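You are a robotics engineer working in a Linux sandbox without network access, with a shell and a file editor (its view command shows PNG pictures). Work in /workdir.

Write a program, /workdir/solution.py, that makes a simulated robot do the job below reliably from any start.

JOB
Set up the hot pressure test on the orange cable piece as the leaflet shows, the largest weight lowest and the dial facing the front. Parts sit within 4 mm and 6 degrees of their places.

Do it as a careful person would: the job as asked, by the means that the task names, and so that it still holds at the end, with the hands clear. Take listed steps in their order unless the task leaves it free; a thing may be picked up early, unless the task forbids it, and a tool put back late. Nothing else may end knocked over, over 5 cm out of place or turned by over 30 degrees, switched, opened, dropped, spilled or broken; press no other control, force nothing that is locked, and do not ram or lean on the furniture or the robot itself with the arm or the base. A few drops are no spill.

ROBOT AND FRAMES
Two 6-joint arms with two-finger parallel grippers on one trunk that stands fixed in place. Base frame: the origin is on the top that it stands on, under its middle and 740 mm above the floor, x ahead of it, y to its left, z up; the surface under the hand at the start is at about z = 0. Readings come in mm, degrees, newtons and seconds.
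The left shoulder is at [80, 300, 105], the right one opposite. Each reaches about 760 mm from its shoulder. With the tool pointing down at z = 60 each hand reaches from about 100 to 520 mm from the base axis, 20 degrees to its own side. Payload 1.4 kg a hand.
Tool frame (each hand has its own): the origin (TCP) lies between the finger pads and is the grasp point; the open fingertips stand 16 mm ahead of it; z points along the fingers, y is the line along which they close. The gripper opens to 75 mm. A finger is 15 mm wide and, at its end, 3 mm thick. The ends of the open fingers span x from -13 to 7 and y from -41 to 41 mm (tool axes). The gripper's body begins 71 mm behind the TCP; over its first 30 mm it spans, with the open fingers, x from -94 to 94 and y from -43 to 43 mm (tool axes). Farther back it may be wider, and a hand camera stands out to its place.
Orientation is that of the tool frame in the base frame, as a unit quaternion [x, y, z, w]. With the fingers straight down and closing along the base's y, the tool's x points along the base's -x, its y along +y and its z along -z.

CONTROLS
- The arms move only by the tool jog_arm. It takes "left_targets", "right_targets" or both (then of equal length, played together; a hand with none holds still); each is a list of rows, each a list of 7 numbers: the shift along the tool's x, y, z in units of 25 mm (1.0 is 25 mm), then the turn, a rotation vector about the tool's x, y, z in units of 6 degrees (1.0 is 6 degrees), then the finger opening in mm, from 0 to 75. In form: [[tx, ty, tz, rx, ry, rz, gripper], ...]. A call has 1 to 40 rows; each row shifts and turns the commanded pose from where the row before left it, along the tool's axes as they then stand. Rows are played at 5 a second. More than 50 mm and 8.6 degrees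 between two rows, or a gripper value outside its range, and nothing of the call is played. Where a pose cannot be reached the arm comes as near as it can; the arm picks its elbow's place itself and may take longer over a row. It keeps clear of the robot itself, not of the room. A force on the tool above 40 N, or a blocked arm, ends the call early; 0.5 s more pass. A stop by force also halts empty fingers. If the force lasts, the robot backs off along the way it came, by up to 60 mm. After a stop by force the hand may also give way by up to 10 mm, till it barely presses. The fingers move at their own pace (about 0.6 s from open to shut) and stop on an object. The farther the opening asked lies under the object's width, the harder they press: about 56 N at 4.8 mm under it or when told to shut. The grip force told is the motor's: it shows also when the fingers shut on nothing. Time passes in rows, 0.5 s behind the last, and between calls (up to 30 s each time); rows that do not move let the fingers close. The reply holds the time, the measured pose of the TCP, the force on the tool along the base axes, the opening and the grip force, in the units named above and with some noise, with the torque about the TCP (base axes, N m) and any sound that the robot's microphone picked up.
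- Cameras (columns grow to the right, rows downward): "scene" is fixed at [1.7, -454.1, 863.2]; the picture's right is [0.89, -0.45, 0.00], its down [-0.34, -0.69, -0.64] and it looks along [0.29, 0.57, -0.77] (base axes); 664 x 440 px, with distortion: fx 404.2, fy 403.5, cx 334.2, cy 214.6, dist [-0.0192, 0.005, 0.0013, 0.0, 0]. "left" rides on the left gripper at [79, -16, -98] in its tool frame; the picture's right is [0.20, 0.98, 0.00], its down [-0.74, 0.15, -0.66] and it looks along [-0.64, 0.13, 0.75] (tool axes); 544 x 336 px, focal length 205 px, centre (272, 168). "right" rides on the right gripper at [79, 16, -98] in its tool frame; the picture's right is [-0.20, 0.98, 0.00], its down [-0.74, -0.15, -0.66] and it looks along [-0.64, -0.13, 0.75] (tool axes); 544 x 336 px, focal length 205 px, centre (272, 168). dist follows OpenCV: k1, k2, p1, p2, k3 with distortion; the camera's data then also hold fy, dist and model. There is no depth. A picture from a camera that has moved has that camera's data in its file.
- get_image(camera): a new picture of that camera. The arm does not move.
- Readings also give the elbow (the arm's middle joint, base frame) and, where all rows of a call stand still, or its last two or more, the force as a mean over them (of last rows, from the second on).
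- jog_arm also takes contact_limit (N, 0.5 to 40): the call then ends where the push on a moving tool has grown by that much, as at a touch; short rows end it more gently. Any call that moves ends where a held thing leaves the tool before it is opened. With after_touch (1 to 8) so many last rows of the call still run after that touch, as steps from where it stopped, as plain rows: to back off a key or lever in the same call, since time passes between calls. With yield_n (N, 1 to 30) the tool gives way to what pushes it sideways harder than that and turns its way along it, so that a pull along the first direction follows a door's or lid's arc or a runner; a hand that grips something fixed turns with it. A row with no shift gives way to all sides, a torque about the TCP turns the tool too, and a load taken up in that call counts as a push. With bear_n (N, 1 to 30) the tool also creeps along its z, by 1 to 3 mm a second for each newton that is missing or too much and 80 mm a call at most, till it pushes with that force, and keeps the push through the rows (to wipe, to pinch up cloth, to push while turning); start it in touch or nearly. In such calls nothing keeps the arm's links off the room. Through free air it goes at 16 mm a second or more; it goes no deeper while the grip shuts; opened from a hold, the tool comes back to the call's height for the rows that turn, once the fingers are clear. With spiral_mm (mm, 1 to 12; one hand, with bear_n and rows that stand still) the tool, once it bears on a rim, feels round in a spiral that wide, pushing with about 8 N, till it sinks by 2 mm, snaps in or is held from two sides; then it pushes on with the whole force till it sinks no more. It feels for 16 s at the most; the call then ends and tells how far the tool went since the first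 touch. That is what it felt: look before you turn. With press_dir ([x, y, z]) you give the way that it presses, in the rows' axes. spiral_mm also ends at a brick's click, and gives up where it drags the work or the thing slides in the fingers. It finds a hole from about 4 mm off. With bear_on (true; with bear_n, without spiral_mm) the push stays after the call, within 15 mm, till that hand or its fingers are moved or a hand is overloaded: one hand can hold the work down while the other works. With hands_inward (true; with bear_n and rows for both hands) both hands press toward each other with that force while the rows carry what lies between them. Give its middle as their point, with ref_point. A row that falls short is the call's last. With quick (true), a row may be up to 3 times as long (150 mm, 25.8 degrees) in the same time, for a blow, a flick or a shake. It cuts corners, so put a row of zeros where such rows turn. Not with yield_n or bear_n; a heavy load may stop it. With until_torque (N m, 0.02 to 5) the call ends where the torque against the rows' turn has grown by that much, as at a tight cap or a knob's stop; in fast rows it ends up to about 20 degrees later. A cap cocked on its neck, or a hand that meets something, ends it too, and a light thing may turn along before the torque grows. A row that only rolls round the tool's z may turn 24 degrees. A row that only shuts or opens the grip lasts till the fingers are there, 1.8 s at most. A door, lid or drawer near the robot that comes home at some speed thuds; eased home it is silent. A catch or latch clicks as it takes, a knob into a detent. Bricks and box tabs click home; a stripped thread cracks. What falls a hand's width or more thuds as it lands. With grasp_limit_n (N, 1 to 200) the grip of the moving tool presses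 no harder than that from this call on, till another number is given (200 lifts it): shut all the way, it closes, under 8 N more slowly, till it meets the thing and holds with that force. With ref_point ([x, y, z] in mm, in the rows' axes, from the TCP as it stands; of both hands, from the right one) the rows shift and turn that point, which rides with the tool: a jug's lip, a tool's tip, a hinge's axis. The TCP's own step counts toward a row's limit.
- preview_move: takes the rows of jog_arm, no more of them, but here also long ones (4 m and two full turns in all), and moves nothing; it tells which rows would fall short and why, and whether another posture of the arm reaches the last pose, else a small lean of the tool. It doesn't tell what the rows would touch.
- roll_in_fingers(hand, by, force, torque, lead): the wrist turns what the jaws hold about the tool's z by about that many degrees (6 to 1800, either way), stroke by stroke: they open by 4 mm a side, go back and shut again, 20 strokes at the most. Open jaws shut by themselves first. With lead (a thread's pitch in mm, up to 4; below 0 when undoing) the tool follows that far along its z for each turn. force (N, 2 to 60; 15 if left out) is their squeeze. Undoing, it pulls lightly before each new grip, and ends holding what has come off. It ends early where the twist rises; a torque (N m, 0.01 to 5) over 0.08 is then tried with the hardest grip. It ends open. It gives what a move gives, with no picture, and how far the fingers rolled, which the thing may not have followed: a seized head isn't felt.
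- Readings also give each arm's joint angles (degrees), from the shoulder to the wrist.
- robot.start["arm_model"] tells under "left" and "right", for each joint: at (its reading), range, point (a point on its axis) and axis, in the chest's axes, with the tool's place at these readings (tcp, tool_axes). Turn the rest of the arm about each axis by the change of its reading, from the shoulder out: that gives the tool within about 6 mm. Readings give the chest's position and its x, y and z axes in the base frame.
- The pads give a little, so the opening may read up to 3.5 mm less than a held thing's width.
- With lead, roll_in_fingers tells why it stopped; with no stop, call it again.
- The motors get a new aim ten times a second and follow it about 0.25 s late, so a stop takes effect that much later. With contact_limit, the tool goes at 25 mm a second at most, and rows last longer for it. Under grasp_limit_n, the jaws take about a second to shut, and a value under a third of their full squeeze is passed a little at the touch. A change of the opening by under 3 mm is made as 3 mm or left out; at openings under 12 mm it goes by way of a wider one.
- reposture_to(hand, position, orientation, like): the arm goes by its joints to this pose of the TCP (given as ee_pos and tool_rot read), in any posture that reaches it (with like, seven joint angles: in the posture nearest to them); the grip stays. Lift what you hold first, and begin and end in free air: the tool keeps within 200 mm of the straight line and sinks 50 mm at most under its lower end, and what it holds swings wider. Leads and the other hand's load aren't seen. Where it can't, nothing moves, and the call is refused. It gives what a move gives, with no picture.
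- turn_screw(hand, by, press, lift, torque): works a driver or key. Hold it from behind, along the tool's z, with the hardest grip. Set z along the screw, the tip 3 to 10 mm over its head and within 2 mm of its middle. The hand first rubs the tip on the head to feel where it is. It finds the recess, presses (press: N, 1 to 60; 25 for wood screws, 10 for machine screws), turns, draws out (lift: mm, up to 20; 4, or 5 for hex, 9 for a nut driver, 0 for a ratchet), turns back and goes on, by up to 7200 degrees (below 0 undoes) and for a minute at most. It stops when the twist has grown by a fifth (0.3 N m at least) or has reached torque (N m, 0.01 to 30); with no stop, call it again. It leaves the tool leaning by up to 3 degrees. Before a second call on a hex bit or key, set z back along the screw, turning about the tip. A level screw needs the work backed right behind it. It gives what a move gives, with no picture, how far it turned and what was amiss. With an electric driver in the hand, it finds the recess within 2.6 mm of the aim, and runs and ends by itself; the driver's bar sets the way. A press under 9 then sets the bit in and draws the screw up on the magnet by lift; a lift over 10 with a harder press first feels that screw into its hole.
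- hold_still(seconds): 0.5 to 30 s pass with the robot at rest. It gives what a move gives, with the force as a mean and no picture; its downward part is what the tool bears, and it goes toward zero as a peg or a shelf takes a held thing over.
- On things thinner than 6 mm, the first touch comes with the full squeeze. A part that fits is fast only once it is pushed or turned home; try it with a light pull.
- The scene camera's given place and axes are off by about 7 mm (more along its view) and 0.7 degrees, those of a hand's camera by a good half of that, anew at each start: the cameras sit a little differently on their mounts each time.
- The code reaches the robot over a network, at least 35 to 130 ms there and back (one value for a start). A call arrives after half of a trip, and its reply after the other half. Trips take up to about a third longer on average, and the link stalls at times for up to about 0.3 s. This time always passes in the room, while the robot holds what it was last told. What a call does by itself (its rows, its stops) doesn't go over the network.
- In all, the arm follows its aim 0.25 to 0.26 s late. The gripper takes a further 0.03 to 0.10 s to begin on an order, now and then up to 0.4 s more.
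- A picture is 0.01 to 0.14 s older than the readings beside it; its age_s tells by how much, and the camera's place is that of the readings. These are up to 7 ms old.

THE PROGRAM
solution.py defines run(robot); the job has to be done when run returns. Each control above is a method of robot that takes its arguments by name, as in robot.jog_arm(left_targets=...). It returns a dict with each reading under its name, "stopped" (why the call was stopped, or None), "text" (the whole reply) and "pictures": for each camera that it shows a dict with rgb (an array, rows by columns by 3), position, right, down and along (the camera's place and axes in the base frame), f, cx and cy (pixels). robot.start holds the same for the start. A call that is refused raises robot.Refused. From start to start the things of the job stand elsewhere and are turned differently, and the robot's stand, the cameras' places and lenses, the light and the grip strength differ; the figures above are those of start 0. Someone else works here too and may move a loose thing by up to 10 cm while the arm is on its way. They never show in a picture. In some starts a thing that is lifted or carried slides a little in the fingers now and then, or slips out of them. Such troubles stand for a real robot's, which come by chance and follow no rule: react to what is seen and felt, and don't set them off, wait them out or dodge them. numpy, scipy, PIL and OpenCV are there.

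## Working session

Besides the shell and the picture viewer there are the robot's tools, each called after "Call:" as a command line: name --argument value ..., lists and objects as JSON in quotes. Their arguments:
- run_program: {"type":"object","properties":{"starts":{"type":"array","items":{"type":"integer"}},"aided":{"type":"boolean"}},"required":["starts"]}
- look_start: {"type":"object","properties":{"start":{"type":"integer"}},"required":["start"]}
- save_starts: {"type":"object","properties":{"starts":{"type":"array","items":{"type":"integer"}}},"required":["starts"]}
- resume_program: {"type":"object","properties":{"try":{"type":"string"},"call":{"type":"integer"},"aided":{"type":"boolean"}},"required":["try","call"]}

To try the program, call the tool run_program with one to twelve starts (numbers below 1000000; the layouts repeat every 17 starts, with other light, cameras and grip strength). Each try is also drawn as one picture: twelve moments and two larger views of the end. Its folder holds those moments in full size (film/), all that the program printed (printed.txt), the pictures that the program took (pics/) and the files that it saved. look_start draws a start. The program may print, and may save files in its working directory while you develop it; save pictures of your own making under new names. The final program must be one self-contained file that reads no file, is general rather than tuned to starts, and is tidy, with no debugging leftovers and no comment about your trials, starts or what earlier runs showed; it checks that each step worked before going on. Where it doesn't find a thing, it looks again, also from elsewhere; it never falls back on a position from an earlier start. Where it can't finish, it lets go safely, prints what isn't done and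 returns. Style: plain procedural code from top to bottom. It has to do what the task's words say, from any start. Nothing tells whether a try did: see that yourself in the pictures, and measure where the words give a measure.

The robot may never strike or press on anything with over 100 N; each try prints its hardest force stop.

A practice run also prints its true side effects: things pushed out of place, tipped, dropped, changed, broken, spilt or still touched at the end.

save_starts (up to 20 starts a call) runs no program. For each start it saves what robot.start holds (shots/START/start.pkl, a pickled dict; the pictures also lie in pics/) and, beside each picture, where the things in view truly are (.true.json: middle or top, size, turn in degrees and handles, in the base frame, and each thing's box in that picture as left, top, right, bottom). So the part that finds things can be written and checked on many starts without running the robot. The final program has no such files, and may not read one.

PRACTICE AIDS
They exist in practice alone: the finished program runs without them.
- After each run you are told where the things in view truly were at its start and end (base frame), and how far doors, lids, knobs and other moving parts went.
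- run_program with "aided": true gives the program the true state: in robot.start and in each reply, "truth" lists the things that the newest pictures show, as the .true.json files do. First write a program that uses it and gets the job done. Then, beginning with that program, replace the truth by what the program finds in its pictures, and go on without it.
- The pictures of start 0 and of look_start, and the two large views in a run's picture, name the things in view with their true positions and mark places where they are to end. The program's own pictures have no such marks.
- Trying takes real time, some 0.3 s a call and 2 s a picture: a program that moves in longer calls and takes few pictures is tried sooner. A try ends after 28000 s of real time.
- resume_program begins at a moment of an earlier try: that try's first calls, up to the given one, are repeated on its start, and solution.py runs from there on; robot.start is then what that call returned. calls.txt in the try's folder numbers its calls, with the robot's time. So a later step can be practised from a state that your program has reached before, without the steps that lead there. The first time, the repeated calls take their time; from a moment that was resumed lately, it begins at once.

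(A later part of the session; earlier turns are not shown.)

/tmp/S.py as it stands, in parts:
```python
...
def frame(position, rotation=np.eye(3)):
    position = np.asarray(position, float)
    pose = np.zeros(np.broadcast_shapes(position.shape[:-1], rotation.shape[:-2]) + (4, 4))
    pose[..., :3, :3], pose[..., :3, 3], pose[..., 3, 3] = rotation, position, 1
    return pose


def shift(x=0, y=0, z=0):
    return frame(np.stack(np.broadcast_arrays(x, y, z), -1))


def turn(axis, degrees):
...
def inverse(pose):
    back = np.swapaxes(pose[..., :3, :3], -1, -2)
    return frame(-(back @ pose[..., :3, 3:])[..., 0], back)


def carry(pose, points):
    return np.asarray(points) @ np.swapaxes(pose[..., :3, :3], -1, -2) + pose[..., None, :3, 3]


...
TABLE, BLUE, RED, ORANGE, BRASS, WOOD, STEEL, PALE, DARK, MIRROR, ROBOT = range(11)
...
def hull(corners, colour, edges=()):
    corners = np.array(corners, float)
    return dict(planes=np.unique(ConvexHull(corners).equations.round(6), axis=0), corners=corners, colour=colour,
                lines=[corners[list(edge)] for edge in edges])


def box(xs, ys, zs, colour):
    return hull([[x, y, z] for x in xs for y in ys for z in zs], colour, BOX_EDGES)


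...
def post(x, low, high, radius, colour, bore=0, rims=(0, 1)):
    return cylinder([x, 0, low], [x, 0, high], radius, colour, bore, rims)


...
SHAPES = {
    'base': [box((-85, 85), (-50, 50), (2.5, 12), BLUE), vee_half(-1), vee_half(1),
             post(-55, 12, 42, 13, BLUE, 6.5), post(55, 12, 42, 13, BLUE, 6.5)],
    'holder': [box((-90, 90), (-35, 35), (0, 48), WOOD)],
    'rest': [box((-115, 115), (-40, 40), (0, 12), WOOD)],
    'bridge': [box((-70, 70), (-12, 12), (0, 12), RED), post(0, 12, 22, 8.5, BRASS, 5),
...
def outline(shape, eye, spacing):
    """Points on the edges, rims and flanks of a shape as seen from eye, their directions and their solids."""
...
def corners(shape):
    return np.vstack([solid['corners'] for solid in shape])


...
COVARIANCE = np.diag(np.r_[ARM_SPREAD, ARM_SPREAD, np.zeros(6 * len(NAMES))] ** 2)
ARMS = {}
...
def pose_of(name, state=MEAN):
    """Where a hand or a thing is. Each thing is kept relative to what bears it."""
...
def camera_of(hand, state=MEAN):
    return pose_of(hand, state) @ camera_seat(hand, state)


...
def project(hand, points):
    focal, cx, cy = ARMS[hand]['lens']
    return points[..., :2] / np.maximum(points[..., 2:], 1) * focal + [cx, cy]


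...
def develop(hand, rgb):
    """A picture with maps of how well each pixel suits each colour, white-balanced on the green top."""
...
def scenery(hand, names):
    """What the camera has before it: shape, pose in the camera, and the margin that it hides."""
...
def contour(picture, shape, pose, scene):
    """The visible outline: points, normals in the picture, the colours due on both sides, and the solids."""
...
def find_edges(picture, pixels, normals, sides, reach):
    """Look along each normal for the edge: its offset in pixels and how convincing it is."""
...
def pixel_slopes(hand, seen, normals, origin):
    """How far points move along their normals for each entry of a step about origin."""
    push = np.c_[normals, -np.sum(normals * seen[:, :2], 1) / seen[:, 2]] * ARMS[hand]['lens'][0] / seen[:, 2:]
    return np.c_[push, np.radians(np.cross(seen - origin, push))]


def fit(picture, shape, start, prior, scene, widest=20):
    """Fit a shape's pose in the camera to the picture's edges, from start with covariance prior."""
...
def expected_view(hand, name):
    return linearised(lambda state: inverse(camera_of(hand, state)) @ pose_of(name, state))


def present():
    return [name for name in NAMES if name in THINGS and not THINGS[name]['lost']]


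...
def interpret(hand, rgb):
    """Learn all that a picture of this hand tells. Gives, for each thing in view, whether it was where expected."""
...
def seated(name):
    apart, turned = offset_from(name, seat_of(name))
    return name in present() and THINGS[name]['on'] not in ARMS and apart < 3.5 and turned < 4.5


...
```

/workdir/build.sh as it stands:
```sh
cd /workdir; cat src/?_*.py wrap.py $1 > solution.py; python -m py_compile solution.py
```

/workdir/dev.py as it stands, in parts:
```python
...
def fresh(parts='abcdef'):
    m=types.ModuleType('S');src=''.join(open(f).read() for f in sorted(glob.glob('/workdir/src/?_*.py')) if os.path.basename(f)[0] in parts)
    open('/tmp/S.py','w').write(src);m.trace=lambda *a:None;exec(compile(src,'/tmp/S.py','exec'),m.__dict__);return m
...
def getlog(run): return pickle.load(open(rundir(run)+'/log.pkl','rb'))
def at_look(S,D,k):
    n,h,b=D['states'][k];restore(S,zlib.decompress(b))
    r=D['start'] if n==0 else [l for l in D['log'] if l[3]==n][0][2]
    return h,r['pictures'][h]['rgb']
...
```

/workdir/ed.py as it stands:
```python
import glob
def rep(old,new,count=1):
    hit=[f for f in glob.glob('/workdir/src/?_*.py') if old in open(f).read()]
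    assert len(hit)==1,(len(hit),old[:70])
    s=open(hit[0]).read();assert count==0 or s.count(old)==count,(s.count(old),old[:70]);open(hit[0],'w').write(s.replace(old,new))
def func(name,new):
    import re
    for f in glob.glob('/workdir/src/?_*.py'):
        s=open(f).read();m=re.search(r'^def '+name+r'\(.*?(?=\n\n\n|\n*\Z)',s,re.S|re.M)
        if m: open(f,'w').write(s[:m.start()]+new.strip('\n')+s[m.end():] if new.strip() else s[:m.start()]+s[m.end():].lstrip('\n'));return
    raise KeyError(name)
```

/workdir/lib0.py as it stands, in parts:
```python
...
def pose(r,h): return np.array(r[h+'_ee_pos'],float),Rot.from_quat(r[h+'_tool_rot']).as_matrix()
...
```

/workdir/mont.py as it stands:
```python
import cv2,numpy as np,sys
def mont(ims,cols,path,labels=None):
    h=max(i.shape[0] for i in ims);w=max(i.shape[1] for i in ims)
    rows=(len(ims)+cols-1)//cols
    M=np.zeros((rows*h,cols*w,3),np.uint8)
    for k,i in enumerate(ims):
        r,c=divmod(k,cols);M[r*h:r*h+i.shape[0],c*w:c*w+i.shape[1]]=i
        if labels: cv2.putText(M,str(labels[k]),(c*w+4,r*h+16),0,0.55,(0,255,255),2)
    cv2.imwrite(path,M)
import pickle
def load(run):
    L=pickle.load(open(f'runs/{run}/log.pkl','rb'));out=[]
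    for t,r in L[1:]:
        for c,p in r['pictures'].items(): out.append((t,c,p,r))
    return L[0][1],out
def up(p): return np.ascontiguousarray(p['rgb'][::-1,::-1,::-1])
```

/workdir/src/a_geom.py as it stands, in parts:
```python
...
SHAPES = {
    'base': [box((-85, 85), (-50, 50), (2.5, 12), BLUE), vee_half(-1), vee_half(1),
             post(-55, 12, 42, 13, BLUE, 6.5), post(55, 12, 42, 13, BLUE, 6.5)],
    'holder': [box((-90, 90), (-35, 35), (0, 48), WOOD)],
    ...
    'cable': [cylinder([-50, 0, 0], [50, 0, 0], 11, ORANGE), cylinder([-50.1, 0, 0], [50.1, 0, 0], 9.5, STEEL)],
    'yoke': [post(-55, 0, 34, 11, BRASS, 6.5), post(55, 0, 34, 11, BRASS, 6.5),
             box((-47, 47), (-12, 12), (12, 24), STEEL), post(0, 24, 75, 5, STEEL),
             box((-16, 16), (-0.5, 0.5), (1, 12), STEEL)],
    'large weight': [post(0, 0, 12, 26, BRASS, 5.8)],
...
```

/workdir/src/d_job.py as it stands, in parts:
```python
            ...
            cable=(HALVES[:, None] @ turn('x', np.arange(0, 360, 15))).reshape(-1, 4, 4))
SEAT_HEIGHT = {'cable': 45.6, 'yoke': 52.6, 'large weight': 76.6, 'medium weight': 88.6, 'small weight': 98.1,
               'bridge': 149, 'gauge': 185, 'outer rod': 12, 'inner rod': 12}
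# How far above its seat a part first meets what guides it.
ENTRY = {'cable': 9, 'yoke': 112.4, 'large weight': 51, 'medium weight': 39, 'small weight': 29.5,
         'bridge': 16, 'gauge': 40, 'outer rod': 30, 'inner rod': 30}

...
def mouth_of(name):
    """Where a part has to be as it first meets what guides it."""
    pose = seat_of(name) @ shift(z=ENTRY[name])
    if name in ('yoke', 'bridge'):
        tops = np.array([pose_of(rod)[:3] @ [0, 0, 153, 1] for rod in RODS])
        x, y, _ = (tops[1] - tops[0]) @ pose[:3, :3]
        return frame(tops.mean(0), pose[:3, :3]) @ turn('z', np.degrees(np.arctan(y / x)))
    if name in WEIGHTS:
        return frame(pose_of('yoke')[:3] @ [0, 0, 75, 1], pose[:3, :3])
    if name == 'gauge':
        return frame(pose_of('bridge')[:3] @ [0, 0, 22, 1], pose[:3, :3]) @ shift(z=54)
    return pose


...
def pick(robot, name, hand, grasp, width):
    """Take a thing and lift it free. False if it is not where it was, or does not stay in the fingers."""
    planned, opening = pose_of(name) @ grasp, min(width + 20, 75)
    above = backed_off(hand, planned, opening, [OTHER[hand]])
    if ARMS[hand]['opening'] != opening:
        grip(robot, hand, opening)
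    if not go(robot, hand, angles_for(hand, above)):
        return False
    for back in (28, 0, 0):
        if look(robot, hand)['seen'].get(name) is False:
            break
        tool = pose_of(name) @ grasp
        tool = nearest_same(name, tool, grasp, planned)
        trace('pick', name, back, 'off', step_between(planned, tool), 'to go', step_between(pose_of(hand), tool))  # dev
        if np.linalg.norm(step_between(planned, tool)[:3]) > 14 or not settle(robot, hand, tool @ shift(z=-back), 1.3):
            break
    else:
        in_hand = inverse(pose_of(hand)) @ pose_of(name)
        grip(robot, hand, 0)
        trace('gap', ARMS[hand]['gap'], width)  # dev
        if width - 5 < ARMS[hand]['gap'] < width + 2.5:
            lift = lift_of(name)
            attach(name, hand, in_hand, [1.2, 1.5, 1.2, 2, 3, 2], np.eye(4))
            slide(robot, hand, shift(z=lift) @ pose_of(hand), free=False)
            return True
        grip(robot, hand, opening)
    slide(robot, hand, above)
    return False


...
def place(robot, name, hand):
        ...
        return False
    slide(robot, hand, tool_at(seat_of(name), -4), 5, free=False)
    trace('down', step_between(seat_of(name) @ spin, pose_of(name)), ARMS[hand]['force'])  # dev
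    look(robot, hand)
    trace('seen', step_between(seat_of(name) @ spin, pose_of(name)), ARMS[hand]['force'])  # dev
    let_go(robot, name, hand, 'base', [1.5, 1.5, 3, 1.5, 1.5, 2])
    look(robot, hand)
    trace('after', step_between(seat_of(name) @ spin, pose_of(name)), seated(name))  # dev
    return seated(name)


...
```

View /workdir/v/a.png

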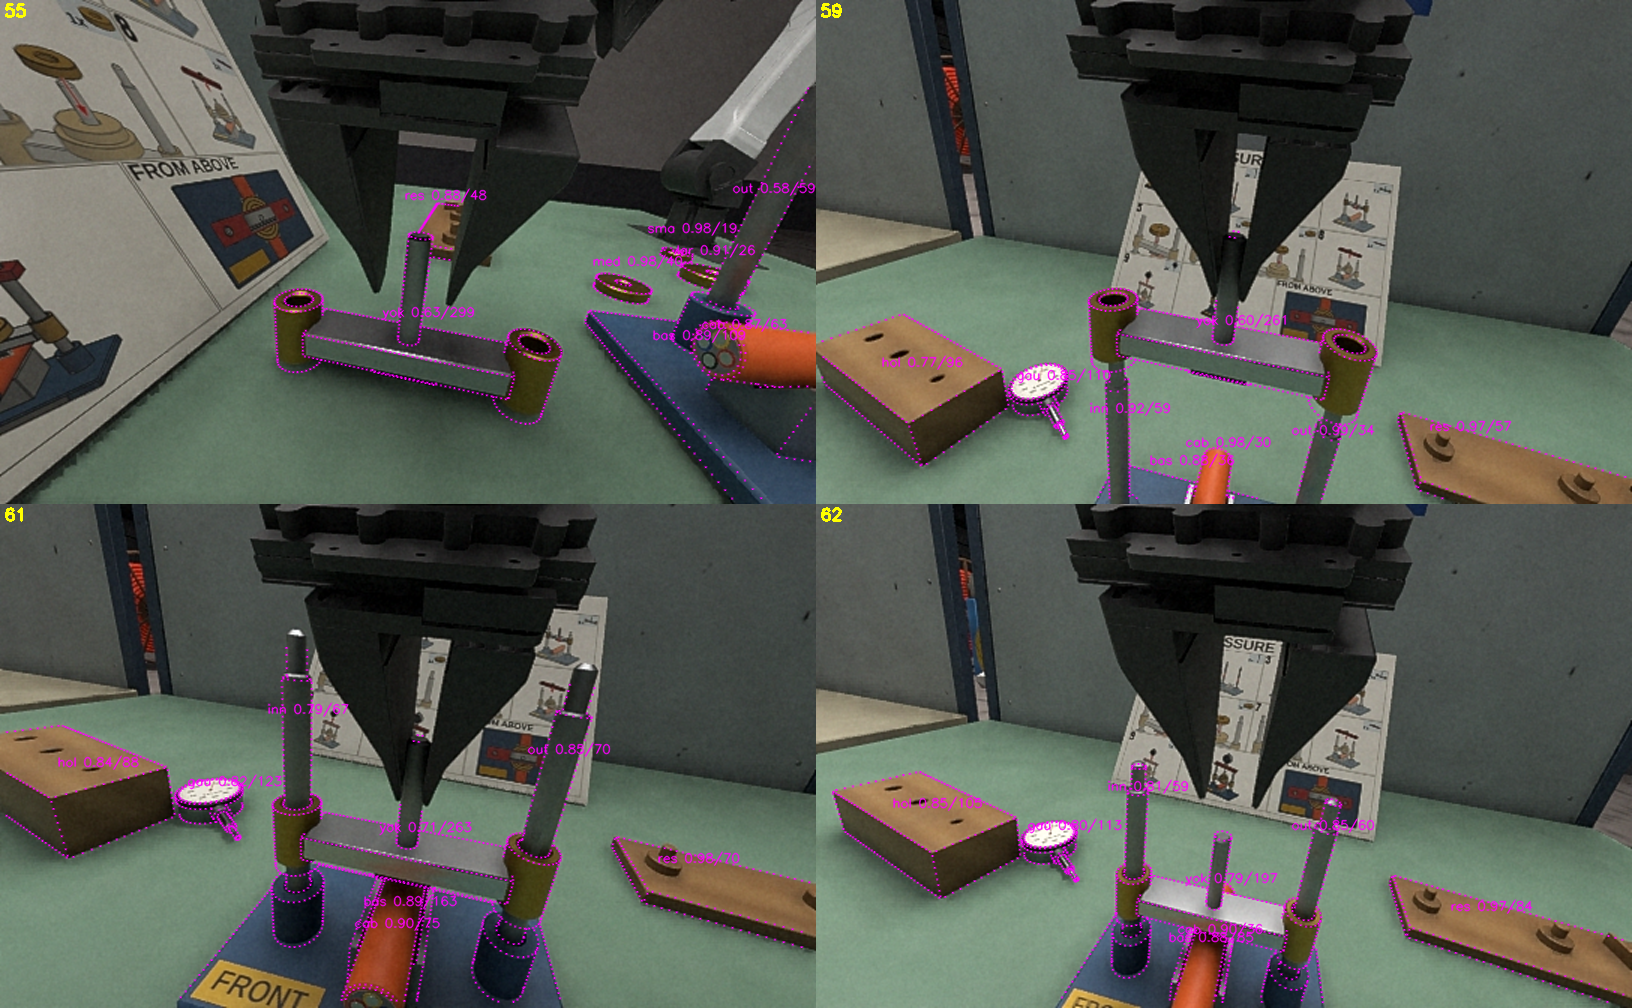

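```bash
cd /workdir && cat > crop.py <<'E'
from dev import *
# python crop.py name run:k,k run:k ... ; zoomed raw + overlay
S=fresh();name=[n for n in S.NAMES if n.startswith(sys.argv[1])][0];ims=[]
for a in sys.argv[2:]:
    run,ks=a.split(':');D=getlog(run)
    for k in map(int,ks.split(',')):
        h,rgb=at_look(S,D,k);pic=S.interpret(h,rgb)
        T=S.inverse(S.camera_of(h))@S.pose_of(name);uv=S.project(h,S.carry(T,S.corners(S.SHAPES[name])))
        lo=np.maximum(uv.min(0)-10,0).astype(int);hi=np.minimum(uv.max(0)+10,[544,336]).astype(int);s=min(760/(hi-lo)[0],420/(hi-lo)[1])
        im=cv2.resize(np.ascontiguousarray((255*(rgb[lo[1]:hi[1],lo[0]:hi[0],::-1]/255.)**.7).astype(np.uint8)),None,fx=s,fy=s,interpolation=cv2.INTER_CUBIC)
        P,_,sd,_=S.contour(pic,S.SHAPES[name],T,S.scenery(h,[o for o in S.present() if o!=name]))
        for u in S.project(h,S.carry(T,P)): cv2.circle(im,tuple(((u-lo+.5)*s*16-8).round().astype(int)),18,(255,0,255),-1,cv2.LINE_AA,4)
        ims.append(im[::-1,::-1])
mont(ims,2 if max(i.shape[1] for i in ims)>450 else 4,'v/a.png')
E
python crop.py yoke 011_start0:54,59 011_start1:44,48
```

```text
(no output)
```

View /workdir/v/a.png

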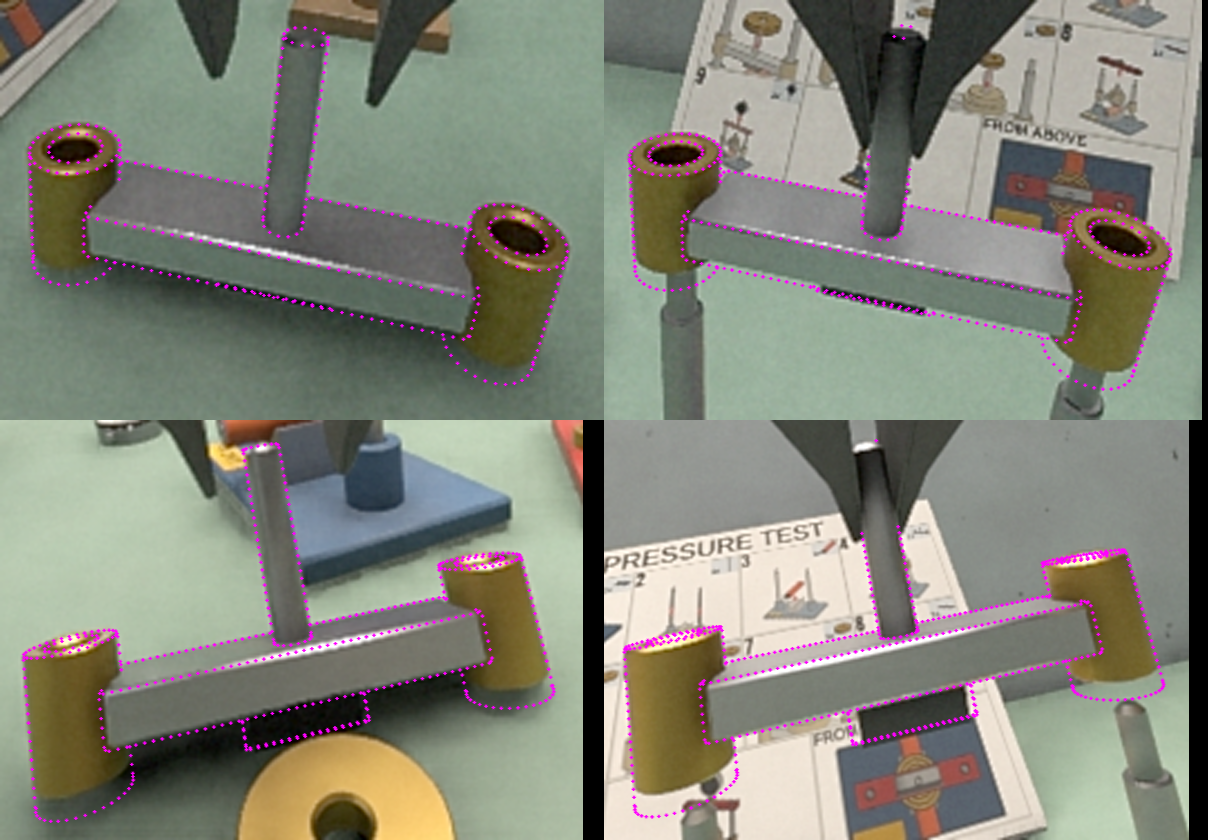

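```bash
cd /workdir && cat > dims.py <<'E'
from dev import *
S=fresh();post,box,cyl=S.post,S.box,S.cylinder
ST,BR,DK,BL,RD,MI,PA=S.STEEL,S.BRASS,S.DARK,S.BLUE,S.RED,S.MIRROR,S.PALE
def vee(p,side):
    sec=((0,12),(p['vw'],12),(p['vw'],p['vh']),(p['vi'],p['vh']),(0,30));e=[(2,3),(4,5),(6,7),(2,4),(3,5),(6,8),(7,9)]
    return S.hull([[side*x,y,z] for x,z in sec for y in(-p['vl'],p['vl'])],ST,e)
def wt(p): return [post(0,p['lo'],p['hi'],p['r'],BR,p['b'])]
M={'yoke':(dict(s0=5,s1=33,sr=11,sb=6.5,bx=47,by=12,b0=11.5,b1=23.5,pr=5,pt=74.5,kx=15,k0=0.5),lambda p:[post(x,p['s0'],p['s1'],p['sr'],BR,p['sb']) for x in(-55,55)]+[box((-p['bx'],p['bx']),(-p['by'],p['by']),(p['b0'],p['b1']),ST),post(0,p['b1'],p['pt'],p['pr'],ST),box((-p['kx'],p['kx']),(-.5,.5),(p['k0'],p['b0']),DK)]),
'base':(dict(by=50,z0=2.5,z1=12,sz=42,sr=13,sb=6.5,vw=16,vh=43,vi=13,vl=28),lambda p:[box((-85,85),(-p['by'],p['by']),(p['z0'],p['z1']),BL),vee(p,-1),vee(p,1)]+[post(x,p['z1'],p['sz'],p['sr'],BL,p['sb']) for x in(-55,55)]),
'outer rod':(dict(lo=0,sh=137,r=6,sr=4,top=152),lambda p:[post(0,p['lo'],p['sh'],p['r'],ST),post(0,p['sh'],p['top'],p['sr'],ST,rims=(1,))]),
'bridge':(dict(x=70,y=12,lo=0,h=12,br=8.5,bb=5,bt=22,hr=5.2),lambda p:[box((-p['x'],p['x']),(-p['y'],p['y']),(p['lo'],p['h']),RD),post(0,p['h'],p['bt'],p['br'],BR,p['bb'])]+[post(x,p['h']-.1,p['h']+.1,p['hr'],MI,rims=(1,)) for x in(-55,55)]),
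'large weight':(dict(lo=0,hi=12,r=26,b=5.8),wt),'medium weight':(dict(lo=0,hi=9.5,r=21,b=5.8),wt),'small weight':(dict(lo=0,hi=8,r=16,b=5.8),wt),
'cable':(dict(l=50,r=11,c=9.5),lambda p:[cyl([-p['l'],0,0],[p['l'],0,0],p['r'],S.ORANGE),cyl([-p['l']-.1,0,0],[p['l']+.1,0,0],p['c'],ST)]),
'gauge':(dict(f=-10,m=-5,r=26.5,d=24,br=25.4,b=10,c0=-14,cr=7,s0=-37,sr=4,p0=-54,pr=1.75,t=54,tr=3.5),lambda p:[cyl([0,p['f'],21],[0,p['m'],21],p['r'],DK),cyl([0,p['f']-.1,21],[0,p['f']+1,21],p['d'],PA),cyl([0,p['m'],21],[0,p['b']-.1,21],p['br'],MI,rims=()),cyl([0,p['b']-.2,21],[0,p['b'],21],p['br']+.1,PA,rims=(1,)),post(0,p['c0'],-4,p['cr'],ST),post(0,p['s0'],p['c0'],p['sr'],ST),post(0,p['p0'],p['s0'],p['pr'],ST),post(0,46,p['t'],p['tr'],ST)])}
name=[n for n in M if n.startswith(sys.argv[1])][0];P,mk=M[name];V=[]
for run in sys.argv[2:]:
    D=getlog(run)
    for k in range(len(D['states'])):
        d=pickle.loads(zlib.decompress(D['states'][k][2]))
        if name not in d['THINGS']: continue
        h,rgb=at_look(S,D,k);T=S.inverse(S.camera_of(h))@S.pose_of(name)
        if np.linalg.norm(T[:3,3])>260: continue
        pic=S.develop(h,rgb);sc=S.scenery(h,[o for o in S.present() if o!=name])
        T,sl=S.expected_view(h,name);pr=sl@S.COVARIANCE@sl.T+np.diag([1,1,1,.5,.5,.5])
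        r=S.fit(pic,mk(P),T,pr,sc)
        if r['count']>50 and r['score']>.5: V.append((pic,r['pose'],sc,pr,dict(S.ARMS[h])))
V=V[::max(1,len(V)//24)];print(name,len(V),'views')
keys=list(P)
def pts(shape,eye,sp): return S.outline(shape,eye,sp)
for it in range(5):
    H=np.eye(len(keys))*1.0;g=np.array([0.]*len(keys));tot=[]
    for i,(pic,T,sc,pr,arm) in enumerate(V):
        h=pic['hand'];S.ARMS[h].update(arm);sh=mk(P);r=S.fit(pic,sh,T,pr,sc,3);T=r['pose'];V[i]=(pic,T,sc,pr,arm);tot.append(r['score'])
        Q,N,sd,so=S.contour(pic,sh,T,sc);seen=S.carry(T,Q);uv=S.project(h,seen);off,me=S.find_edges(pic,uv,N,sd,2.5 if it<2 else 2)
        eye=S.inverse(T)[:3,3];sp=max(np.linalg.norm(T[:3,3]),100)/arm['lens'][0]*2.5;A=pts(sh,eye,sp)[0];idx=np.linalg.norm(Q[:,None]-A,axis=2).argmin(1);J=[]
        for k in keys:
            for e in(1e-3,-1e-3):
                B=pts(mk({**P,k:P[k]+e}),eye,sp)[0]
                if len(B)==len(A): break
            J.append(np.sum((S.project(h,S.carry(T,B[idx]))-uv)*N,1)/e if len(B)==len(A) else 0*off)
        J=np.array(J).T;Jp=S.pixel_slopes(h,seen,N,T[:3,3]);w=me**2/(.25+off**2)/2
        Hp=Jp.T*w@Jp+np.linalg.inv(pr);C=J.T*w@Jp;H+=J.T*w@J-C@np.linalg.solve(Hp,C.T);g+=J.T*w@off-C@np.linalg.solve(Hp,Jp.T*w@off)
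    d=np.linalg.solve(H+np.eye(len(keys))*3,g)
    for k,x in zip(keys,d): P[k]+=x
    if it in(0,4): print('%.2f'%np.mean(tot),' '.join('%s=%.1f'%kv for kv in P.items()))
E
export OMP_NUM_THREADS=1; (python dims.py yoke 011_start0 011_start1; python dims.py cable 011_start0 011_start1) > /tmp/o1 2>&1 & (python dims.py base 011_start0 011_start1;python dims.py outer 011_start0 011_start1) >/tmp/o2 2>&1; wait; cat /tmp/o1 /tmp/o2
```

```text
yoke 28 views
0.70 s0=4.8 s1=33.3 sr=10.9 sb=6.5 bx=46.2 by=11.7 b0=11.7 b1=23.7 pr=4.9 pt=74.5 kx=14.5 k0=-0.1
0.83 s0=4.4 s1=33.7 sr=10.8 sb=7.1 bx=45.6 by=11.3 b0=12.1 b1=23.9 pr=4.9 pt=74.2 kx=14.1 k0=-0.3
cable 25 views
0.83 l=50.3 r=11.0 c=9.3
0.85 l=51.4 r=11.0 c=9.0
base 27 views
0.82 by=49.9 z0=2.8 z1=12.0 sz=41.6 sr=12.9 sb=6.6 vw=16.1 vh=43.0 vi=12.9 vl=27.9
0.84 by=49.9 z0=3.2 z1=11.9 sz=41.1 sr=12.8 sb=6.6 vw=16.1 vh=42.8 vi=12.9 vl=27.9
outer rod 18 views
0.82 lo=-0.0 sh=136.9 r=6.0 sr=4.0 top=152.1
0.81 lo=-0.1 sh=136.7 r=6.0 sr=4.0 top=152.8
```

```bash
cd /workdir && ls -l --time-style=full-iso runs/011_start0 runs/011_start1 | cut -c24-; tail -3 runs/011_start0/calls.txt; python - <<'E'
from ed import *
rep("""[post(-55, 0, 34, 11, BRASS, 6.5), post(55, 0, 34, 11, BRASS, 6.5),
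             box((-47, 47), (-12, 12), (12, 24), STEEL), post(0, 24, 75, 5, STEEL),
             box((-16, 16), (-0.5, 0.5), (1, 12), STEEL)],""","""[post(-55, 4.3, 33.7, 10.9, BRASS, 7), post(55, 4.3, 33.7, 10.9, BRASS, 7),
             box((-45.6, 45.6), (-11.4, 11.4), (12, 24), STEEL), post(0, 24, 74.3, 4.9, STEEL),
             box((-14, 14), (-0.5, 0.5), (0, 12), DARK)],""")
rep("(2.5, 12), BLUE","(3, 12), BLUE")
rep("post(-55, 12, 42, 13, BLUE, 6.5), post(55, 12, 42, 13, BLUE, 6.5)","post(-55, 12, 41.3, 12.8, BLUE, 6.6), post(55, 12, 41.3, 12.8, BLUE, 6.6)")
rep("""{'cable': 45.6, 'yoke': 52.6, 'large weight': 76.6, 'medium weight': 88.6, 'small weight': 98.1,
               'bridge': 149, 'gauge': 185, 'outer rod': 12, 'inner rod': 12}""","""{'cable': 45.6, 'yoke': 56.5, 'large weight': 80.5, 'medium weight': 92.5, 'small weight': 102,
               'bridge': 151, 'gauge': 187, 'outer rod': 14, 'inner rod': 14}""")
rep("'yoke': 112.4,","'yoke': 106.5,")
rep("'outer rod': 30, 'inner rod': 30}","'outer rod': 28, 'inner rod': 28}")
rep("return frame(tops.mean(0), pose[:3, :3]) @ turn('z', np.degrees(np.arctan(y / x)))","return frame(tops.mean(0), pose[:3, :3]) @ turn('z', np.degrees(np.arctan(y / x))) @ shift(z=-4 * (name == 'yoke'))")
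rep("    return seated(name)\n","    return True\n")
E
bash build.sh
```

```text
t     3534 1970-01-01 00:00:00.000000000 +0000 calls.txt
t     4096 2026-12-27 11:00:13.981190856 +0000 film
t  1407429 1970-01-01 00:00:00.000000000 +0000 film.png
t 44984654 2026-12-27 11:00:03.609191322 +0000 log.pkl
t     4096 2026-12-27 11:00:02.908119201 +0000 pics
t     8919 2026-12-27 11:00:03.573191324 +0000 printed.txt
t    68245 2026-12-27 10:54:12.534831509 +0000 solution.py



t     3397 1970-01-01 00:00:00.000000000 +0000 calls.txt
t     4096 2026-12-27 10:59:53.649191769 +0000 film
t  1310543 1970-01-01 00:00:00.000000000 +0000 film.png
t 37914010 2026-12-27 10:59:43.425192229 +0000 log.pkl
t     4096 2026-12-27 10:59:42.906855850 +0000 pics
t     8117 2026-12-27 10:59:43.365192231 +0000 printed.txt
t    68245 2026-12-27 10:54:13.037828435 +0000 solution.py
176 316.9 s jog_arm
177 319.7 s jog_arm
178 319.8 s get_image
```

Call:
run_program --starts '[0,1,9,13]' --aided true

```text
start 0: the program ran to its end; ended at 578 s after 319 calls; force stops 0; side effects: none; picture: runs/012_start0/film.png
truly, at the start (base frame, mm): guide rod middle [388.0, 454.0, 83.0], turned -104.0 degrees; guide rod middle [376.0, 406.0, 83.0], turned -104.0 degrees; cable test piece middle [412.0, -302.0, 31.0], turned -7.0 degrees; load yoke middle [469.0, 67.0, 37.0], turned 174.0 degrees; large ring weight middle [165.0, -126.0, 6.0], turned -69.0 degrees; medium ring weight middle [286.0, -73.0, 5.0], turned -113.0 degrees; small ring weight middle [140.0, -208.0, 4.0], turned -76.0 degrees; gauge bridge middle [153.0, 290.0, 11.0], turned -78.0 degrees; dent gauge middle [394.0, 265.0, 10.0], turned -35.0 degrees; drilled plywood holder middle [373.0, 396.0,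 24.0], turned -104.0 degrees; plywood yoke rest middle [423.0, -215.0, 17.0], turned -97.0 degrees; pressure rig base middle [300.0, 80.0, 22.0], turned -90.0 degrees; leaflet middle [669.0, 93.0, 133.0], turned -92.0 degrees
truly, at the end (base frame, mm): guide rod middle [300.0, 25.0, 91.0], turned 149.0 degrees; guide rod middle [300.0, 136.0, 91.0], turned -152.0 degrees; cable test piece middle [300.0, 80.0, 46.0], turned 0.0 degrees; load yoke middle [300.0, 81.0, 94.0], turned -90.0 degrees; large ring weight middle [299.0, 81.0, 86.0], turned -82.0 degrees; medium ring weight middle [299.0, 81.0, 97.0], turned -140.0 degrees; small ring weight middle [140.0, -208.0, 4.0], turned -76.0 degrees; gauge bridge middle [153.0, 290.0, 11.0], turned -78.0 degrees; dent gauge middle [394.0, 265.0, 10.0], turned -35.0 degrees; plywood yoke rest middle [423.0, -216.0, 17.0], turned -97.0 degrees; drilled plywood holder middle [373.0, 396.0, 24.0], turned -104.0 degrees; pressure rig base middle [300.0, 80.0, 22.0], turned -90.0 degrees
[232 34s] before [ 0.2  0.4  2.4  0.2 -0.1  0.1] [ 1.2 -1.9  0. ]
[233 34s] entered [ 0.4 -0.7 -9.2 -0.2  0.  -0. ] [ 1.3 -2.3 -0.5]
[234 34s]    look 69 l bas+81/110 res+98/35 cab+98/78 yok+71/73 lar+81/45 med+94/38 out+86/45 inn+91/55
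[234 34s] seen [ 0.   0.3 -9.4 -0.   0.1  0.1] [ 1.3 -2.3 -0.5]
[235 34s] down [ 1.1 -1.3 -2.2 -0.3 -0.2  0. ] [ 1.5 -2.1  3.6]
[236 35s]    look 70 l bas+74/110 res+98/17 cab+97/84 yok+86/140 lar+89/21 med+75/25 out+98/27 inn+77/60
[236 35s] seen [ 0.4  0.1 -2.5 -0.2 -0.2  0. ] [ 1.5 -2.1  3.6]
[239 35s]    look 71 l bas+77/120 res+87/56 cab+98/69 yok+89/138 lar+91/53 med+87/26 out+60/58 inn+81/37
[239 35s] after [ 0.3  0.4 -2.7 -0.2 -0.   0. ] True
[239 35s] plan small weight 91.77 left 32
[243 36s]    look 72 l res+74/44 sma+98/52
[243 36s] pick small weight 28 off [-0.1  0.1  0.   0.   0.   0.1] to go [-13.1 -30.4 -66.8  -0.2   0.3   0.2]
[249 36s]    look 73 l res+98/22 sma+99/63
[249 36s] pick small weight 0 off [-0.   0.1  0.   0.   0.1  0.5] to go [ -4.1 -10.9 -26.9   0.1   0.2   0.5]
[255 37s]    look 74 l res+98/18 sma+97/67
[255 37s] pick small weight 0 off [-0.   0.1  0.  -0.   0.1  0.4] to go [ -3.  -10.6  -9.4  -1.1  -0.    0.2]
[261 37s] gap 0.0 32
[263 37s] plan small weight 91.83 right 32
[267 37s]    look 75 r bas+79/134 cab+87/47 yok+75/46 lar+62/16 med+55/16 sma+96/53 out+69/22
[267 37s] pick small weight 28 off [ 0.3  0.3  0.  -0.   0.   0.4] to go [-15.4  23.  -71.2  -0.3   0.9   0.6]
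[273 38s]    look 76 r bas+74/164 cab+86/41 yok+75/50 lar+68/20 sma+95/50 out+75/30
[273 38s] pick small weight 0 off [ 0.3  0.2  0.  -0.  -0.   0.5] to go [-18.3  30.4 -93.3  -1.4   2.6   0.7]
[279 38s]    look 77 r bas+78/166 cab+86/41 yok+78/50 lar+76/21 sma+93/49 out+80/30
[279 38s] pick small weight 0 off [ 0.2  0.2  0.  -0.1  0.  -0.3] to go [-20.2  29.8 -96.9  -1.5   2.9  -0.1]
[285 38s] gap 0.0 32
[287 38s] plan small weight 91.15 right 32
[290 39s]    look 78 r bas+77/87 res+89/100 cab+89/32 yok+85/49 sma+97/62
[290 39s] pick small weight 28 off [-0.   0.   0.  -0.1 -0.  -0.5] to go [ -75.3   25.4  -29.7    0.     9.5 -114.6]
[301 39s]    look 79 r bas+93/72 res+98/40 cab+86/22 sma+97/62 gau+81/56
[301 39s] pick small weight 0 off [-0.1 -0.1 -0.  -0.1 -0.1  0.2] to go [-110.2  -26.9   -5.5    9.8   13.9 -143.5]
[311 40s]    look 80 r bas+50/68 res+91/159 bri+98/20
[311 40s] pick small weight 0 off [-0.3 -0.1  0.  -0.1 -0.1  0.4] to go [-129.    23.9   -1.3    4.5    8.9  -69.2]
[317 40s] gap 0.0 32
[319 40s] end

start 1: the program ran to its end; ended at 146 s after 76 calls; force stops 0; side effects: dent rod0 is still touched; picture: runs/012_start1/film.png
truly, at the start (base frame, mm): guide rod middle [411.0, 359.0, 83.0], turned -71.0 degrees; guide rod middle [428.0, 312.0, 83.0], turned -71.0 degrees; cable test piece middle [458.0, -264.0, 31.0], turned 20.0 degrees; load yoke middle [229.0, -48.0, 35.0], turned -11.0 degrees; large ring weight middle [255.0, -177.0, 6.0], turned 53.0 degrees; medium ring weight middle [221.0, -92.0, 5.0], turned -113.0 degrees; small ring weight middle [279.0, -266.0, 4.0], turned -80.0 degrees; gauge bridge middle [427.0, 22.0, 11.0], turned 49.0 degrees; dent gauge middle [231.0, 293.0, 10.0], turned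 146.0 degrees; drilled plywood holder middle [431.0, 303.0, 24.0], turned -71.0 degrees; plywood yoke rest middle [428.0, -181.0, 17.0], turned -70.0 degrees; leaflet middle [628.0, 184.0, 133.0], turned -88.0 degrees; pressure rig base middle [300.0, 80.0, 22.0], turned -90.0 degrees
truly, at the end (base frame, mm): guide rod middle [300.0, 25.0, 113.0], turned -60.0 degrees; guide rod middle [428.0, 312.0, 83.0], turned -71.0 degrees; cable test piece middle [458.0, -264.0, 31.0], turned 20.0 degrees; load yoke middle [229.0, -48.0, 35.0], turned -11.0 degrees; large ring weight middle [255.0, -177.0, 6.0], turned 53.0 degrees; medium ring weight middle [221.0, -92.0, 5.0], turned -113.0 degrees; small ring weight middle [279.0, -266.0, 4.0], turned -80.0 degrees; gauge bridge middle [427.0, 22.0, 11.0], turned 49.0 degrees; dent gauge middle [231.0, 293.0, 10.0], turned 146.0 degrees; pressure rig base middle [300.0, 80.0, 22.0], turned -90.0 degrees; plywood yoke rest middle [428.0, -181.0, 17.0], turned -70.0 degrees; drilled plywood holder middle [431.0, 303.0, 24.0], turned -71.0 degrees; leaflet middle [628.0, 184.0, 133.0], turned -88.0 degrees
57/82
[28 10s]    look 15 r bas+72/234 hol+99/49 res+66/137 bri+95/50 cab+72/58 yok+83/97 lar+88/55 sma+97/33
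[31 10s]    look 16 l bas+89/187 hol+88/123 bri+92/83 out+56/68 inn-47/66
[33 11s]    look 17 r bas+79/213 hol+97/54 res+68/175 bri+73/111 cab+85/65 yok+95/46 gau+95/31
[36 11s]    look 18 l yok+76/124 lar+98/38 sma+97/20
[38 12s]    look 19 l bas+76/200 hol+97/133 res+77/84 bri+96/32 yok+75/60 lar+92/18 out+82/62 inn-46/64
[40 12s]    look 20 l bas+72/257 hol+95/139 res+84/54 bri+99/66 cab+78/35 yok+71/86 lar+98/23 out+77/44 inn-48/66
[42 13s]    look 21 l bas+80/203 hol+96/121 res+76/110 bri+99/49 yok+76/94 lar+95/33 sma+97/18 out+90/58 inn-49/58 med+92/17
[44 13s]    look 22 l bas+86/243 hol+90/163 bri+98/29 yok+72/34 out+51/73 inn+61/36
[44 13s] found ['base', 'holder', 'rest', 'bridge', 'cable', 'yoke', 'large weight', 'medium weight', 'small weight', 'gauge', 'outer rod', 'inner rod'] 200.24
[44 14s] plan outer rod 101.78 left 12
[47 14s]    look 23 l bas+88/169 hol+97/137 bri+90/80 yok+70/82 gau+91/43 out+61/53 inn+65/44
[47 14s] pick outer rod 28 off [-0.2 -0.1  0.1  0.  -0.   0. ] to go [ 14.2 -30.  -59.1   0.6  -0.7  -0.2]
[49 14s]    look 24 l bas+86/209 hol+96/156 bri+82/79 yok+69/82 gau+91/46 out+63/59 inn+67/49
[49 14s] pick outer rod 0 off [-0.1 -0.3  0.1 -0.   0.1  0.1] to go [  3.9 -11.7 -23.1  -0.   -0.3   0. ]
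[51 15s]    look 25 l bas+83/215 hol+97/161 bri+87/78 yok+69/83 gau+86/40 out+87/58 inn+70/41
[51 15s] pick outer rod 0 off [-0.  -0.4  0.  -0.   0.1  0. ] to go [-0.9  1.1 -0.1 -0.1  0.1  0.1]
[57 15s] gap 10.9 12
[59 15s]    look 26 l bas+87/209 hol+97/118 bri+93/81 yok+68/85 out+66/61 inn+91/21
[59 15s] place outer rod merit 26.89
[61 15s]    look 27 l bas+93/84 res+64/109 bri+95/117 cab+77/35 yok+69/102 lar+97/48 med+93/25 sma+98/24 out+91/80
[61 15s] over [-2.1  1.8 17.6  0.8  0.4 -0.4]
[66 16s]    look 28 l bas+92/82 res+75/107 bri+95/119 cab+79/37 yok+74/100 lar+98/50 med+87/26 sma+98/24 out+93/78
[66 16s] over [ 1.2 -2.  10.8 -0.3 -0.3 -0.1]
[69 16s]    look 29 l bas+97/106 res+79/94 bri+94/121 cab+77/35 yok+76/107 lar+97/50 med+73/26 sma+96/24 out+91/78
[69 16s] over [ 0.2 -1.4  3.4 -0.2  0.1 -0.1]
[74 16s] before [-2.3  1.5  1.8  0.4  0.4 -0.2] [ 0.6  0.5 -2.4]
[75 16s] entered [ 2.2 -1.8 -4.3 -0.7 -0.6  0.4] [ 0.4 -0.7  0.5]
[76 17s]    look 30 l bas+98/107 res+79/92 bri+91/125 cab+77/35 yok+77/113 lar+99/49 med+86/23 sma+98/26 out+97/68
[76 17s] seen [ 2.8 -3.  -3.8 -0.7 -0.6  0.3] [ 0.4 -0.7  0.5]
[76 17s] end

start 9: the program ran to its end; ended at 328 s after 236 calls; force stops 0; side effects: none; picture: runs/012_start9/film.png
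truly, at the start (base frame, mm): guide rod middle [475.0, 226.0, 83.0], turned -110.0 degrees; guide rod middle [458.0, 179.0, 83.0], turned -110.0 degrees; cable test piece middle [402.0, -371.0, 31.0], turned -5.0 degrees; load yoke middle [138.0, 22.0, 37.0], turned -122.0 degrees; large ring weight middle [180.0, -256.0, 6.0], turned -139.0 degrees; medium ring weight middle [199.0, -159.0, 5.0], turned -85.0 degrees; small ring weight middle [301.0, -282.0, 4.0], turned -104.0 degrees; gauge bridge middle [305.0, 155.0, 11.0], turned 60.0 degrees; dent gauge middle [167.0, 126.0, 10.0], turned -99.0 degrees; plywood yoke rest middle [410.0, -283.0, 17.0], turned -95.0 degrees; drilled plywood holder middle [455.0, 170.0, 24.0], turned -110.0 degrees; pressure rig base middle [300.0, -20.0, 22.0], turned -90.0 degrees; leaflet middle [659.0, -1.0, 133.0], turned -91.0 degrees
truly, at the end (base frame, mm): guide rod middle [300.0, -75.0, 91.0], turned -87.0 degrees; guide rod middle [300.0, 35.0, 91.0], turned -134.0 degrees; cable test piece middle [301.0, -20.0, 46.0], turned 0.0 degrees; load yoke middle [300.0, -21.0, 94.0], turned -90.0 degrees; large ring weight middle [180.0, -256.0, 6.0], turned -139.0 degrees; medium ring weight middle [199.0, -159.0, 5.0], turned -85.0 degrees; small ring weight middle [301.0, -282.0, 4.0], turned -104.0 degrees; gauge bridge middle [305.0, 155.0, 11.0], turned 60.0 degrees; dent gauge middle [167.0, 126.0, 10.0], turned -99.0 degrees; pressure rig base middle [300.0, -20.0, 22.0], turned -90.0 degrees; plywood yoke rest middle [410.0, -283.0, 17.0], turned -95.0 degrees; drilled plywood holder middle [455.0, 170.0, 24.0], turned -110.0 degrees; leaflet middle [659.0, -1.0, 133.0], turned -91.0 degrees
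[ 0.3 -0.4 -0.2  0.3  0.2 -0.2] [-0.6 -0.8  4.1]
[169 27s]    look 52 l bas+89/90 hol+99/103 res+87/101 bri+94/20 cab+84/18 yok+93/231 out+88/68 inn+88/69
[169 27s] after [-0.1 -0.5  0.1  0.6 -0.3 -0.1] True
[169 27s] plan large weight 92.95 right 52
[172 28s]    look 53 r bas+82/133 res+93/121 bri+69/63 cab+85/50 yok+82/71 lar+91/84 med+99/51 sma+99/44 gau+68/38
[172 28s] pick large weight 28 off [ 0.2  0.1 -0.  -0.1  0.  -0.1] to go [ -0.   19.4 -77.   -0.2   0.9   1.8]
[178 28s]    look 54 r bas+74/133 res+93/113 bri+69/64 cab+77/51 yok+75/63 lar+90/86 med+97/53 sma+99/46 gau+68/31
[178 28s] pick large weight 0 off [ 0.2  0.1 -0.  -0.2  0.  -0.1] to go [  0.1  16.3 -71.4  -0.4   0.6   3.1]
[184 29s]    look 55 r bas+83/137 res+95/106 bri+71/68 cab+84/49 yok+88/44 lar+91/85 med+99/52 sma+99/44 gau+62/29
[184 29s] pick large weight 0 off [ 0.3  0.2 -0.  -0.2  0.1 -0. ] to go [  5.6  14.5 -73.8   0.4  -1.5   5. ]
[190 29s] gap 0.0 52
[192 29s] plan large weight 92.91 right 52
[194 30s]    look 56 r bas+82/137 res+97/146 bri+87/81 cab+79/46 yok+78/107 lar+95/68 med+98/43 sma+95/36 out+93/23
[194 30s] pick large weight 28 off [-0. -0. -0. -0. -0. -0.] to go [   6.2   21.9 -132.5    0.7   -2.2    9.1]
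[200 30s]    look 57 r bas+84/136 res+96/151 bri+85/84 cab+72/46 yok+82/112 lar+88/67 med+98/43 sma+95/36 out+97/25
[200 30s] pick large weight 0 off [ 0. -0. -0. -0. -0.  0.] to go [   4.6   19.4 -136.     0.7   -2.1   10.1]
[206 31s]    look 58 r bas+83/135 res+97/135 bri+82/84 cab+71/46 yok+85/118 lar+89/67 med+98/43 sma+96/37 out+92/25 inn+98/16
[206 31s] pick large weight 0 off [ 0.1  0.  -0.  -0.  -0.   0.1] to go [   2.4   18.6 -138.3    0.9   -2.2   10.8]
[212 31s] gap 0.0 52
[214 31s] plan large weight 92.88 right 52
[216 32s]    look 59 r bas+82/136 res+98/132 bri+80/87 cab+75/46 yok+85/121 lar+88/68 med+98/43 sma+89/37 out+92/32 inn+91/16
[216 32s] pick large weight 28 off [ 0.  0. -0. -0.  0. -0.] to go [   0.3   17.1 -142.8    1.1   -1.5   11.6]
[222 32s]    look 60 r bas+83/134 res+97/128 bri+85/88 cab+74/45 yok+82/117 lar+88/68 med+98/43 sma+92/36 out+95/36 inn+98/18
[222 32s] pick large weight 0 off [ 0.  0. -0. -0. -0.  0.] to go [  -3.3   15.7 -147.7    1.2   -1.3   12.8]
[228 32s]    look 61 r bas+82/138 res+97/122 bri+86/86 cab+75/45 yok+85/118 lar+90/66 med+98/43 sma+93/36 out+93/34 inn+98/19
[228 32s] pick large weight 0 off [ 0.1  0.  -0.  -0.  -0.   0.1] to go [  -4.9   14.1 -151.     1.3   -1.    13.9]
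[234 32s] gap 0.0 52
[236 32s] end

start 13: the program ran to its end; ended at 571 s after 329 calls; force stops 0; side effects: none; picture: runs/012_start13/film.png
truly, at the start (base frame, mm): guide rod middle [382.0, 151.0, 83.0], turned -52.0 degrees; guide rod middle [413.0, 111.0, 83.0], turned -52.0 degrees; cable test piece middle [371.0, -503.0, 31.0], turned -12.0 degrees; load yoke middle [223.0, -304.0, 39.0], turned -154.0 degrees; large ring weight middle [176.0, -388.0, 6.0], turned -99.0 degrees; medium ring weight middle [261.0, -291.0, 5.0], turned -7.0 degrees; small ring weight middle [255.0, -387.0, 4.0], turned 18.0 degrees; gauge bridge middle [160.0, 46.0, 11.0], turned -30.0 degrees; dent gauge middle [186.0, -159.0, 10.0], turned 0.0 degrees; plywood yoke rest middle [389.0, -417.0, 17.0], turned -102.0 degrees; drilled plywood holder middle [419.0, 103.0, 24.0], turned -52.0 degrees; pressure rig base middle [300.0, -120.0, 22.0], turned -90.0 degrees; leaflet middle [651.0, -134.0, 133.0], turned -92.0 degrees
truly, at the end (base frame, mm): guide rod middle [300.0, -175.0, 91.0], turned -59.0 degrees; guide rod middle [300.0, -65.0, 91.0], turned -75.0 degrees; cable test piece middle [300.0, -120.0, 46.0], turned 0.0 degrees; load yoke middle [300.0, -121.0, 94.0], turned -90.0 degrees; large ring weight middle [300.0, -121.0, 86.0], turned 106.0 degrees; medium ring weight middle [300.0, -121.0, 97.0], turned 109.0 degrees; small ring weight middle [300.0, -121.0, 106.0], turned 68.0 degrees; gauge bridge middle [300.0, -121.0, 160.0], turned -90.0 degrees; dent gauge middle [186.0, -159.0, 10.0], turned 0.0 degrees; pressure rig base middle [300.0, -120.0, 22.0], turned -90.0 degrees; drilled plywood holder middle [418.0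, 103.0, 24.0], turned -52.0 degrees; plywood yoke rest middle [389.0, -418.0, 17.0], turned -102.0 degrees; leaflet middle [651.0, -134.0, 133.0], turned -92.0 degrees
  0.2 -0.1] [-1.3 -1.8 -1.3]
[290 53s] entered [ 0.3  1.  -8.4  0.1  0.1  0.1] [2.3 0.3 0.7]
[291 54s]    look 94 r bas+67/128 hol+92/92 res+89/118 cab+84/87 yok+82/162 lar+96/69 med+75/18 sma+88/34 out+91/62 inn+81/67
[291 54s] seen [ 0.6  0.4 -8.8  0.   0.1 -0. ] [2.3 0.3 0.7]
[292 54s] down [ 0.9 -1.  -1.2 -0.1  0.   0.1] [1.8 1.1 1.8]
[293 55s]    look 95 r bas+69/160 hol+94/86 res+91/120 cab+81/101 yok+92/192 lar+94/65 sma+82/22 out+94/50 inn+71/75
[293 55s] seen [ 1.  -1.5 -1.4 -0.1  0.1  0. ] [1.8 1.1 1.8]
[296 55s]    look 96 r bas+69/113 hol+94/97 res+91/116 cab+84/60 yok+92/146 lar+91/59 med+83/15 sma+89/21 out+92/55 inn+88/57
[296 55s] after [ 0.9 -1.4 -1.3  0.1  0.3  0. ] True
[296 56s] plan bridge 96.37 right 17
[299 56s]    look 97 r hol+87/27 bri+70/157
[299 56s] pick bridge 28 off [ 0. -0. -0. -0.  0.  0.] to go [-20.9  18.3 -71.   -0.5   0.1   0. ]
[301 57s]    look 98 r bri+78/174
[301 57s] pick bridge 0 off [ 0.1 -0.  -0.  -0.1  0.1  0. ] to go [ -9.1   7.4 -26.9  -0.1   0.6   0.1]
[304 57s]    look 99 r bri+75/203
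[304 57s] pick bridge 0 off [ 0.1  0.  -0.  -0.2  0.1  0. ] to go [-0.4  1.1  1.8  0.1  0.1  0.2]
[310 57s] gap 16.0 17
[312 57s]    look 100 r bri+59/163
[312 57s] place bridge merit 25.32
[314 58s]    look 101 r bas+83/73 hol+93/54 bri+76/163 cab+95/26 yok+84/72 lar+93/50 sma+85/17 out+58/17 inn+81/37
[314 58s] over [ 1.5 -5.  19.2 -0.5  0.2 -0.3]
[317 59s]    look 102 r bas+82/77 hol+94/57 bri+73/165 cab+96/31 yok+85/77 lar+96/46 inn+94/31
[317 59s] over [ 1.3 -1.3  7.7 -0.3 -0.1 -0.1]
[322 60s]    look 103 r bas+79/72 hol+97/54 bri+76/165 cab+98/37 yok+82/74 lar+94/45 sma+91/15 out?45/16 inn+86/28
[322 60s] over [ 0.1 -0.3  3.1  0.  -0.1  0.1]
[322 60s] before [ 0.1 -0.3  3.1  0.  -0.1  0.1] [-1.9 -0.2 -3.5]
[323 60s] entered [-1.3 -0.1 -8.8 -0.1  0.1  0.1] [1.9 1.1 0.1]
[324 60s]    look 104 r bas+76/78 hol+97/52 bri+74/167 cab+92/48 yok+81/80 lar+93/38 sma+73/15 out?38/16 inn+85/20
[324 60s] seen [-0.7 -0.8 -9.5 -0.1  0.2  0.2] [1.9 1.1 0.1]
[325 60s] down [ 1.2  0.5 -2.4 -0.  -0.1  0.1] [2.3 0.6 1.6]
[326 61s]    look 105 r bas+80/78 hol+99/51 bri+76/171 cab+94/46 yok+85/80 lar+98/39 sma+89/15 out+54/22 inn+90/17
[326 61s] seen [ 2.2 -0.5 -2.8 -0.  -0.1  0.2] [2.3 0.6 1.6]
[329 62s]    look 106 r bas+88/59 hol+94/71 bri+93/171 cab+98/27 yok+82/40 lar+94/29
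[329 62s] after [ 1.3 -0.4 -3.   0.9 -0.4 -0. ] True
[329 62s] plan gauge 0 None None
[329 62s] plan gauge 0 None None
[329 62s] plan gauge 0 None None
[329 62s] end
```

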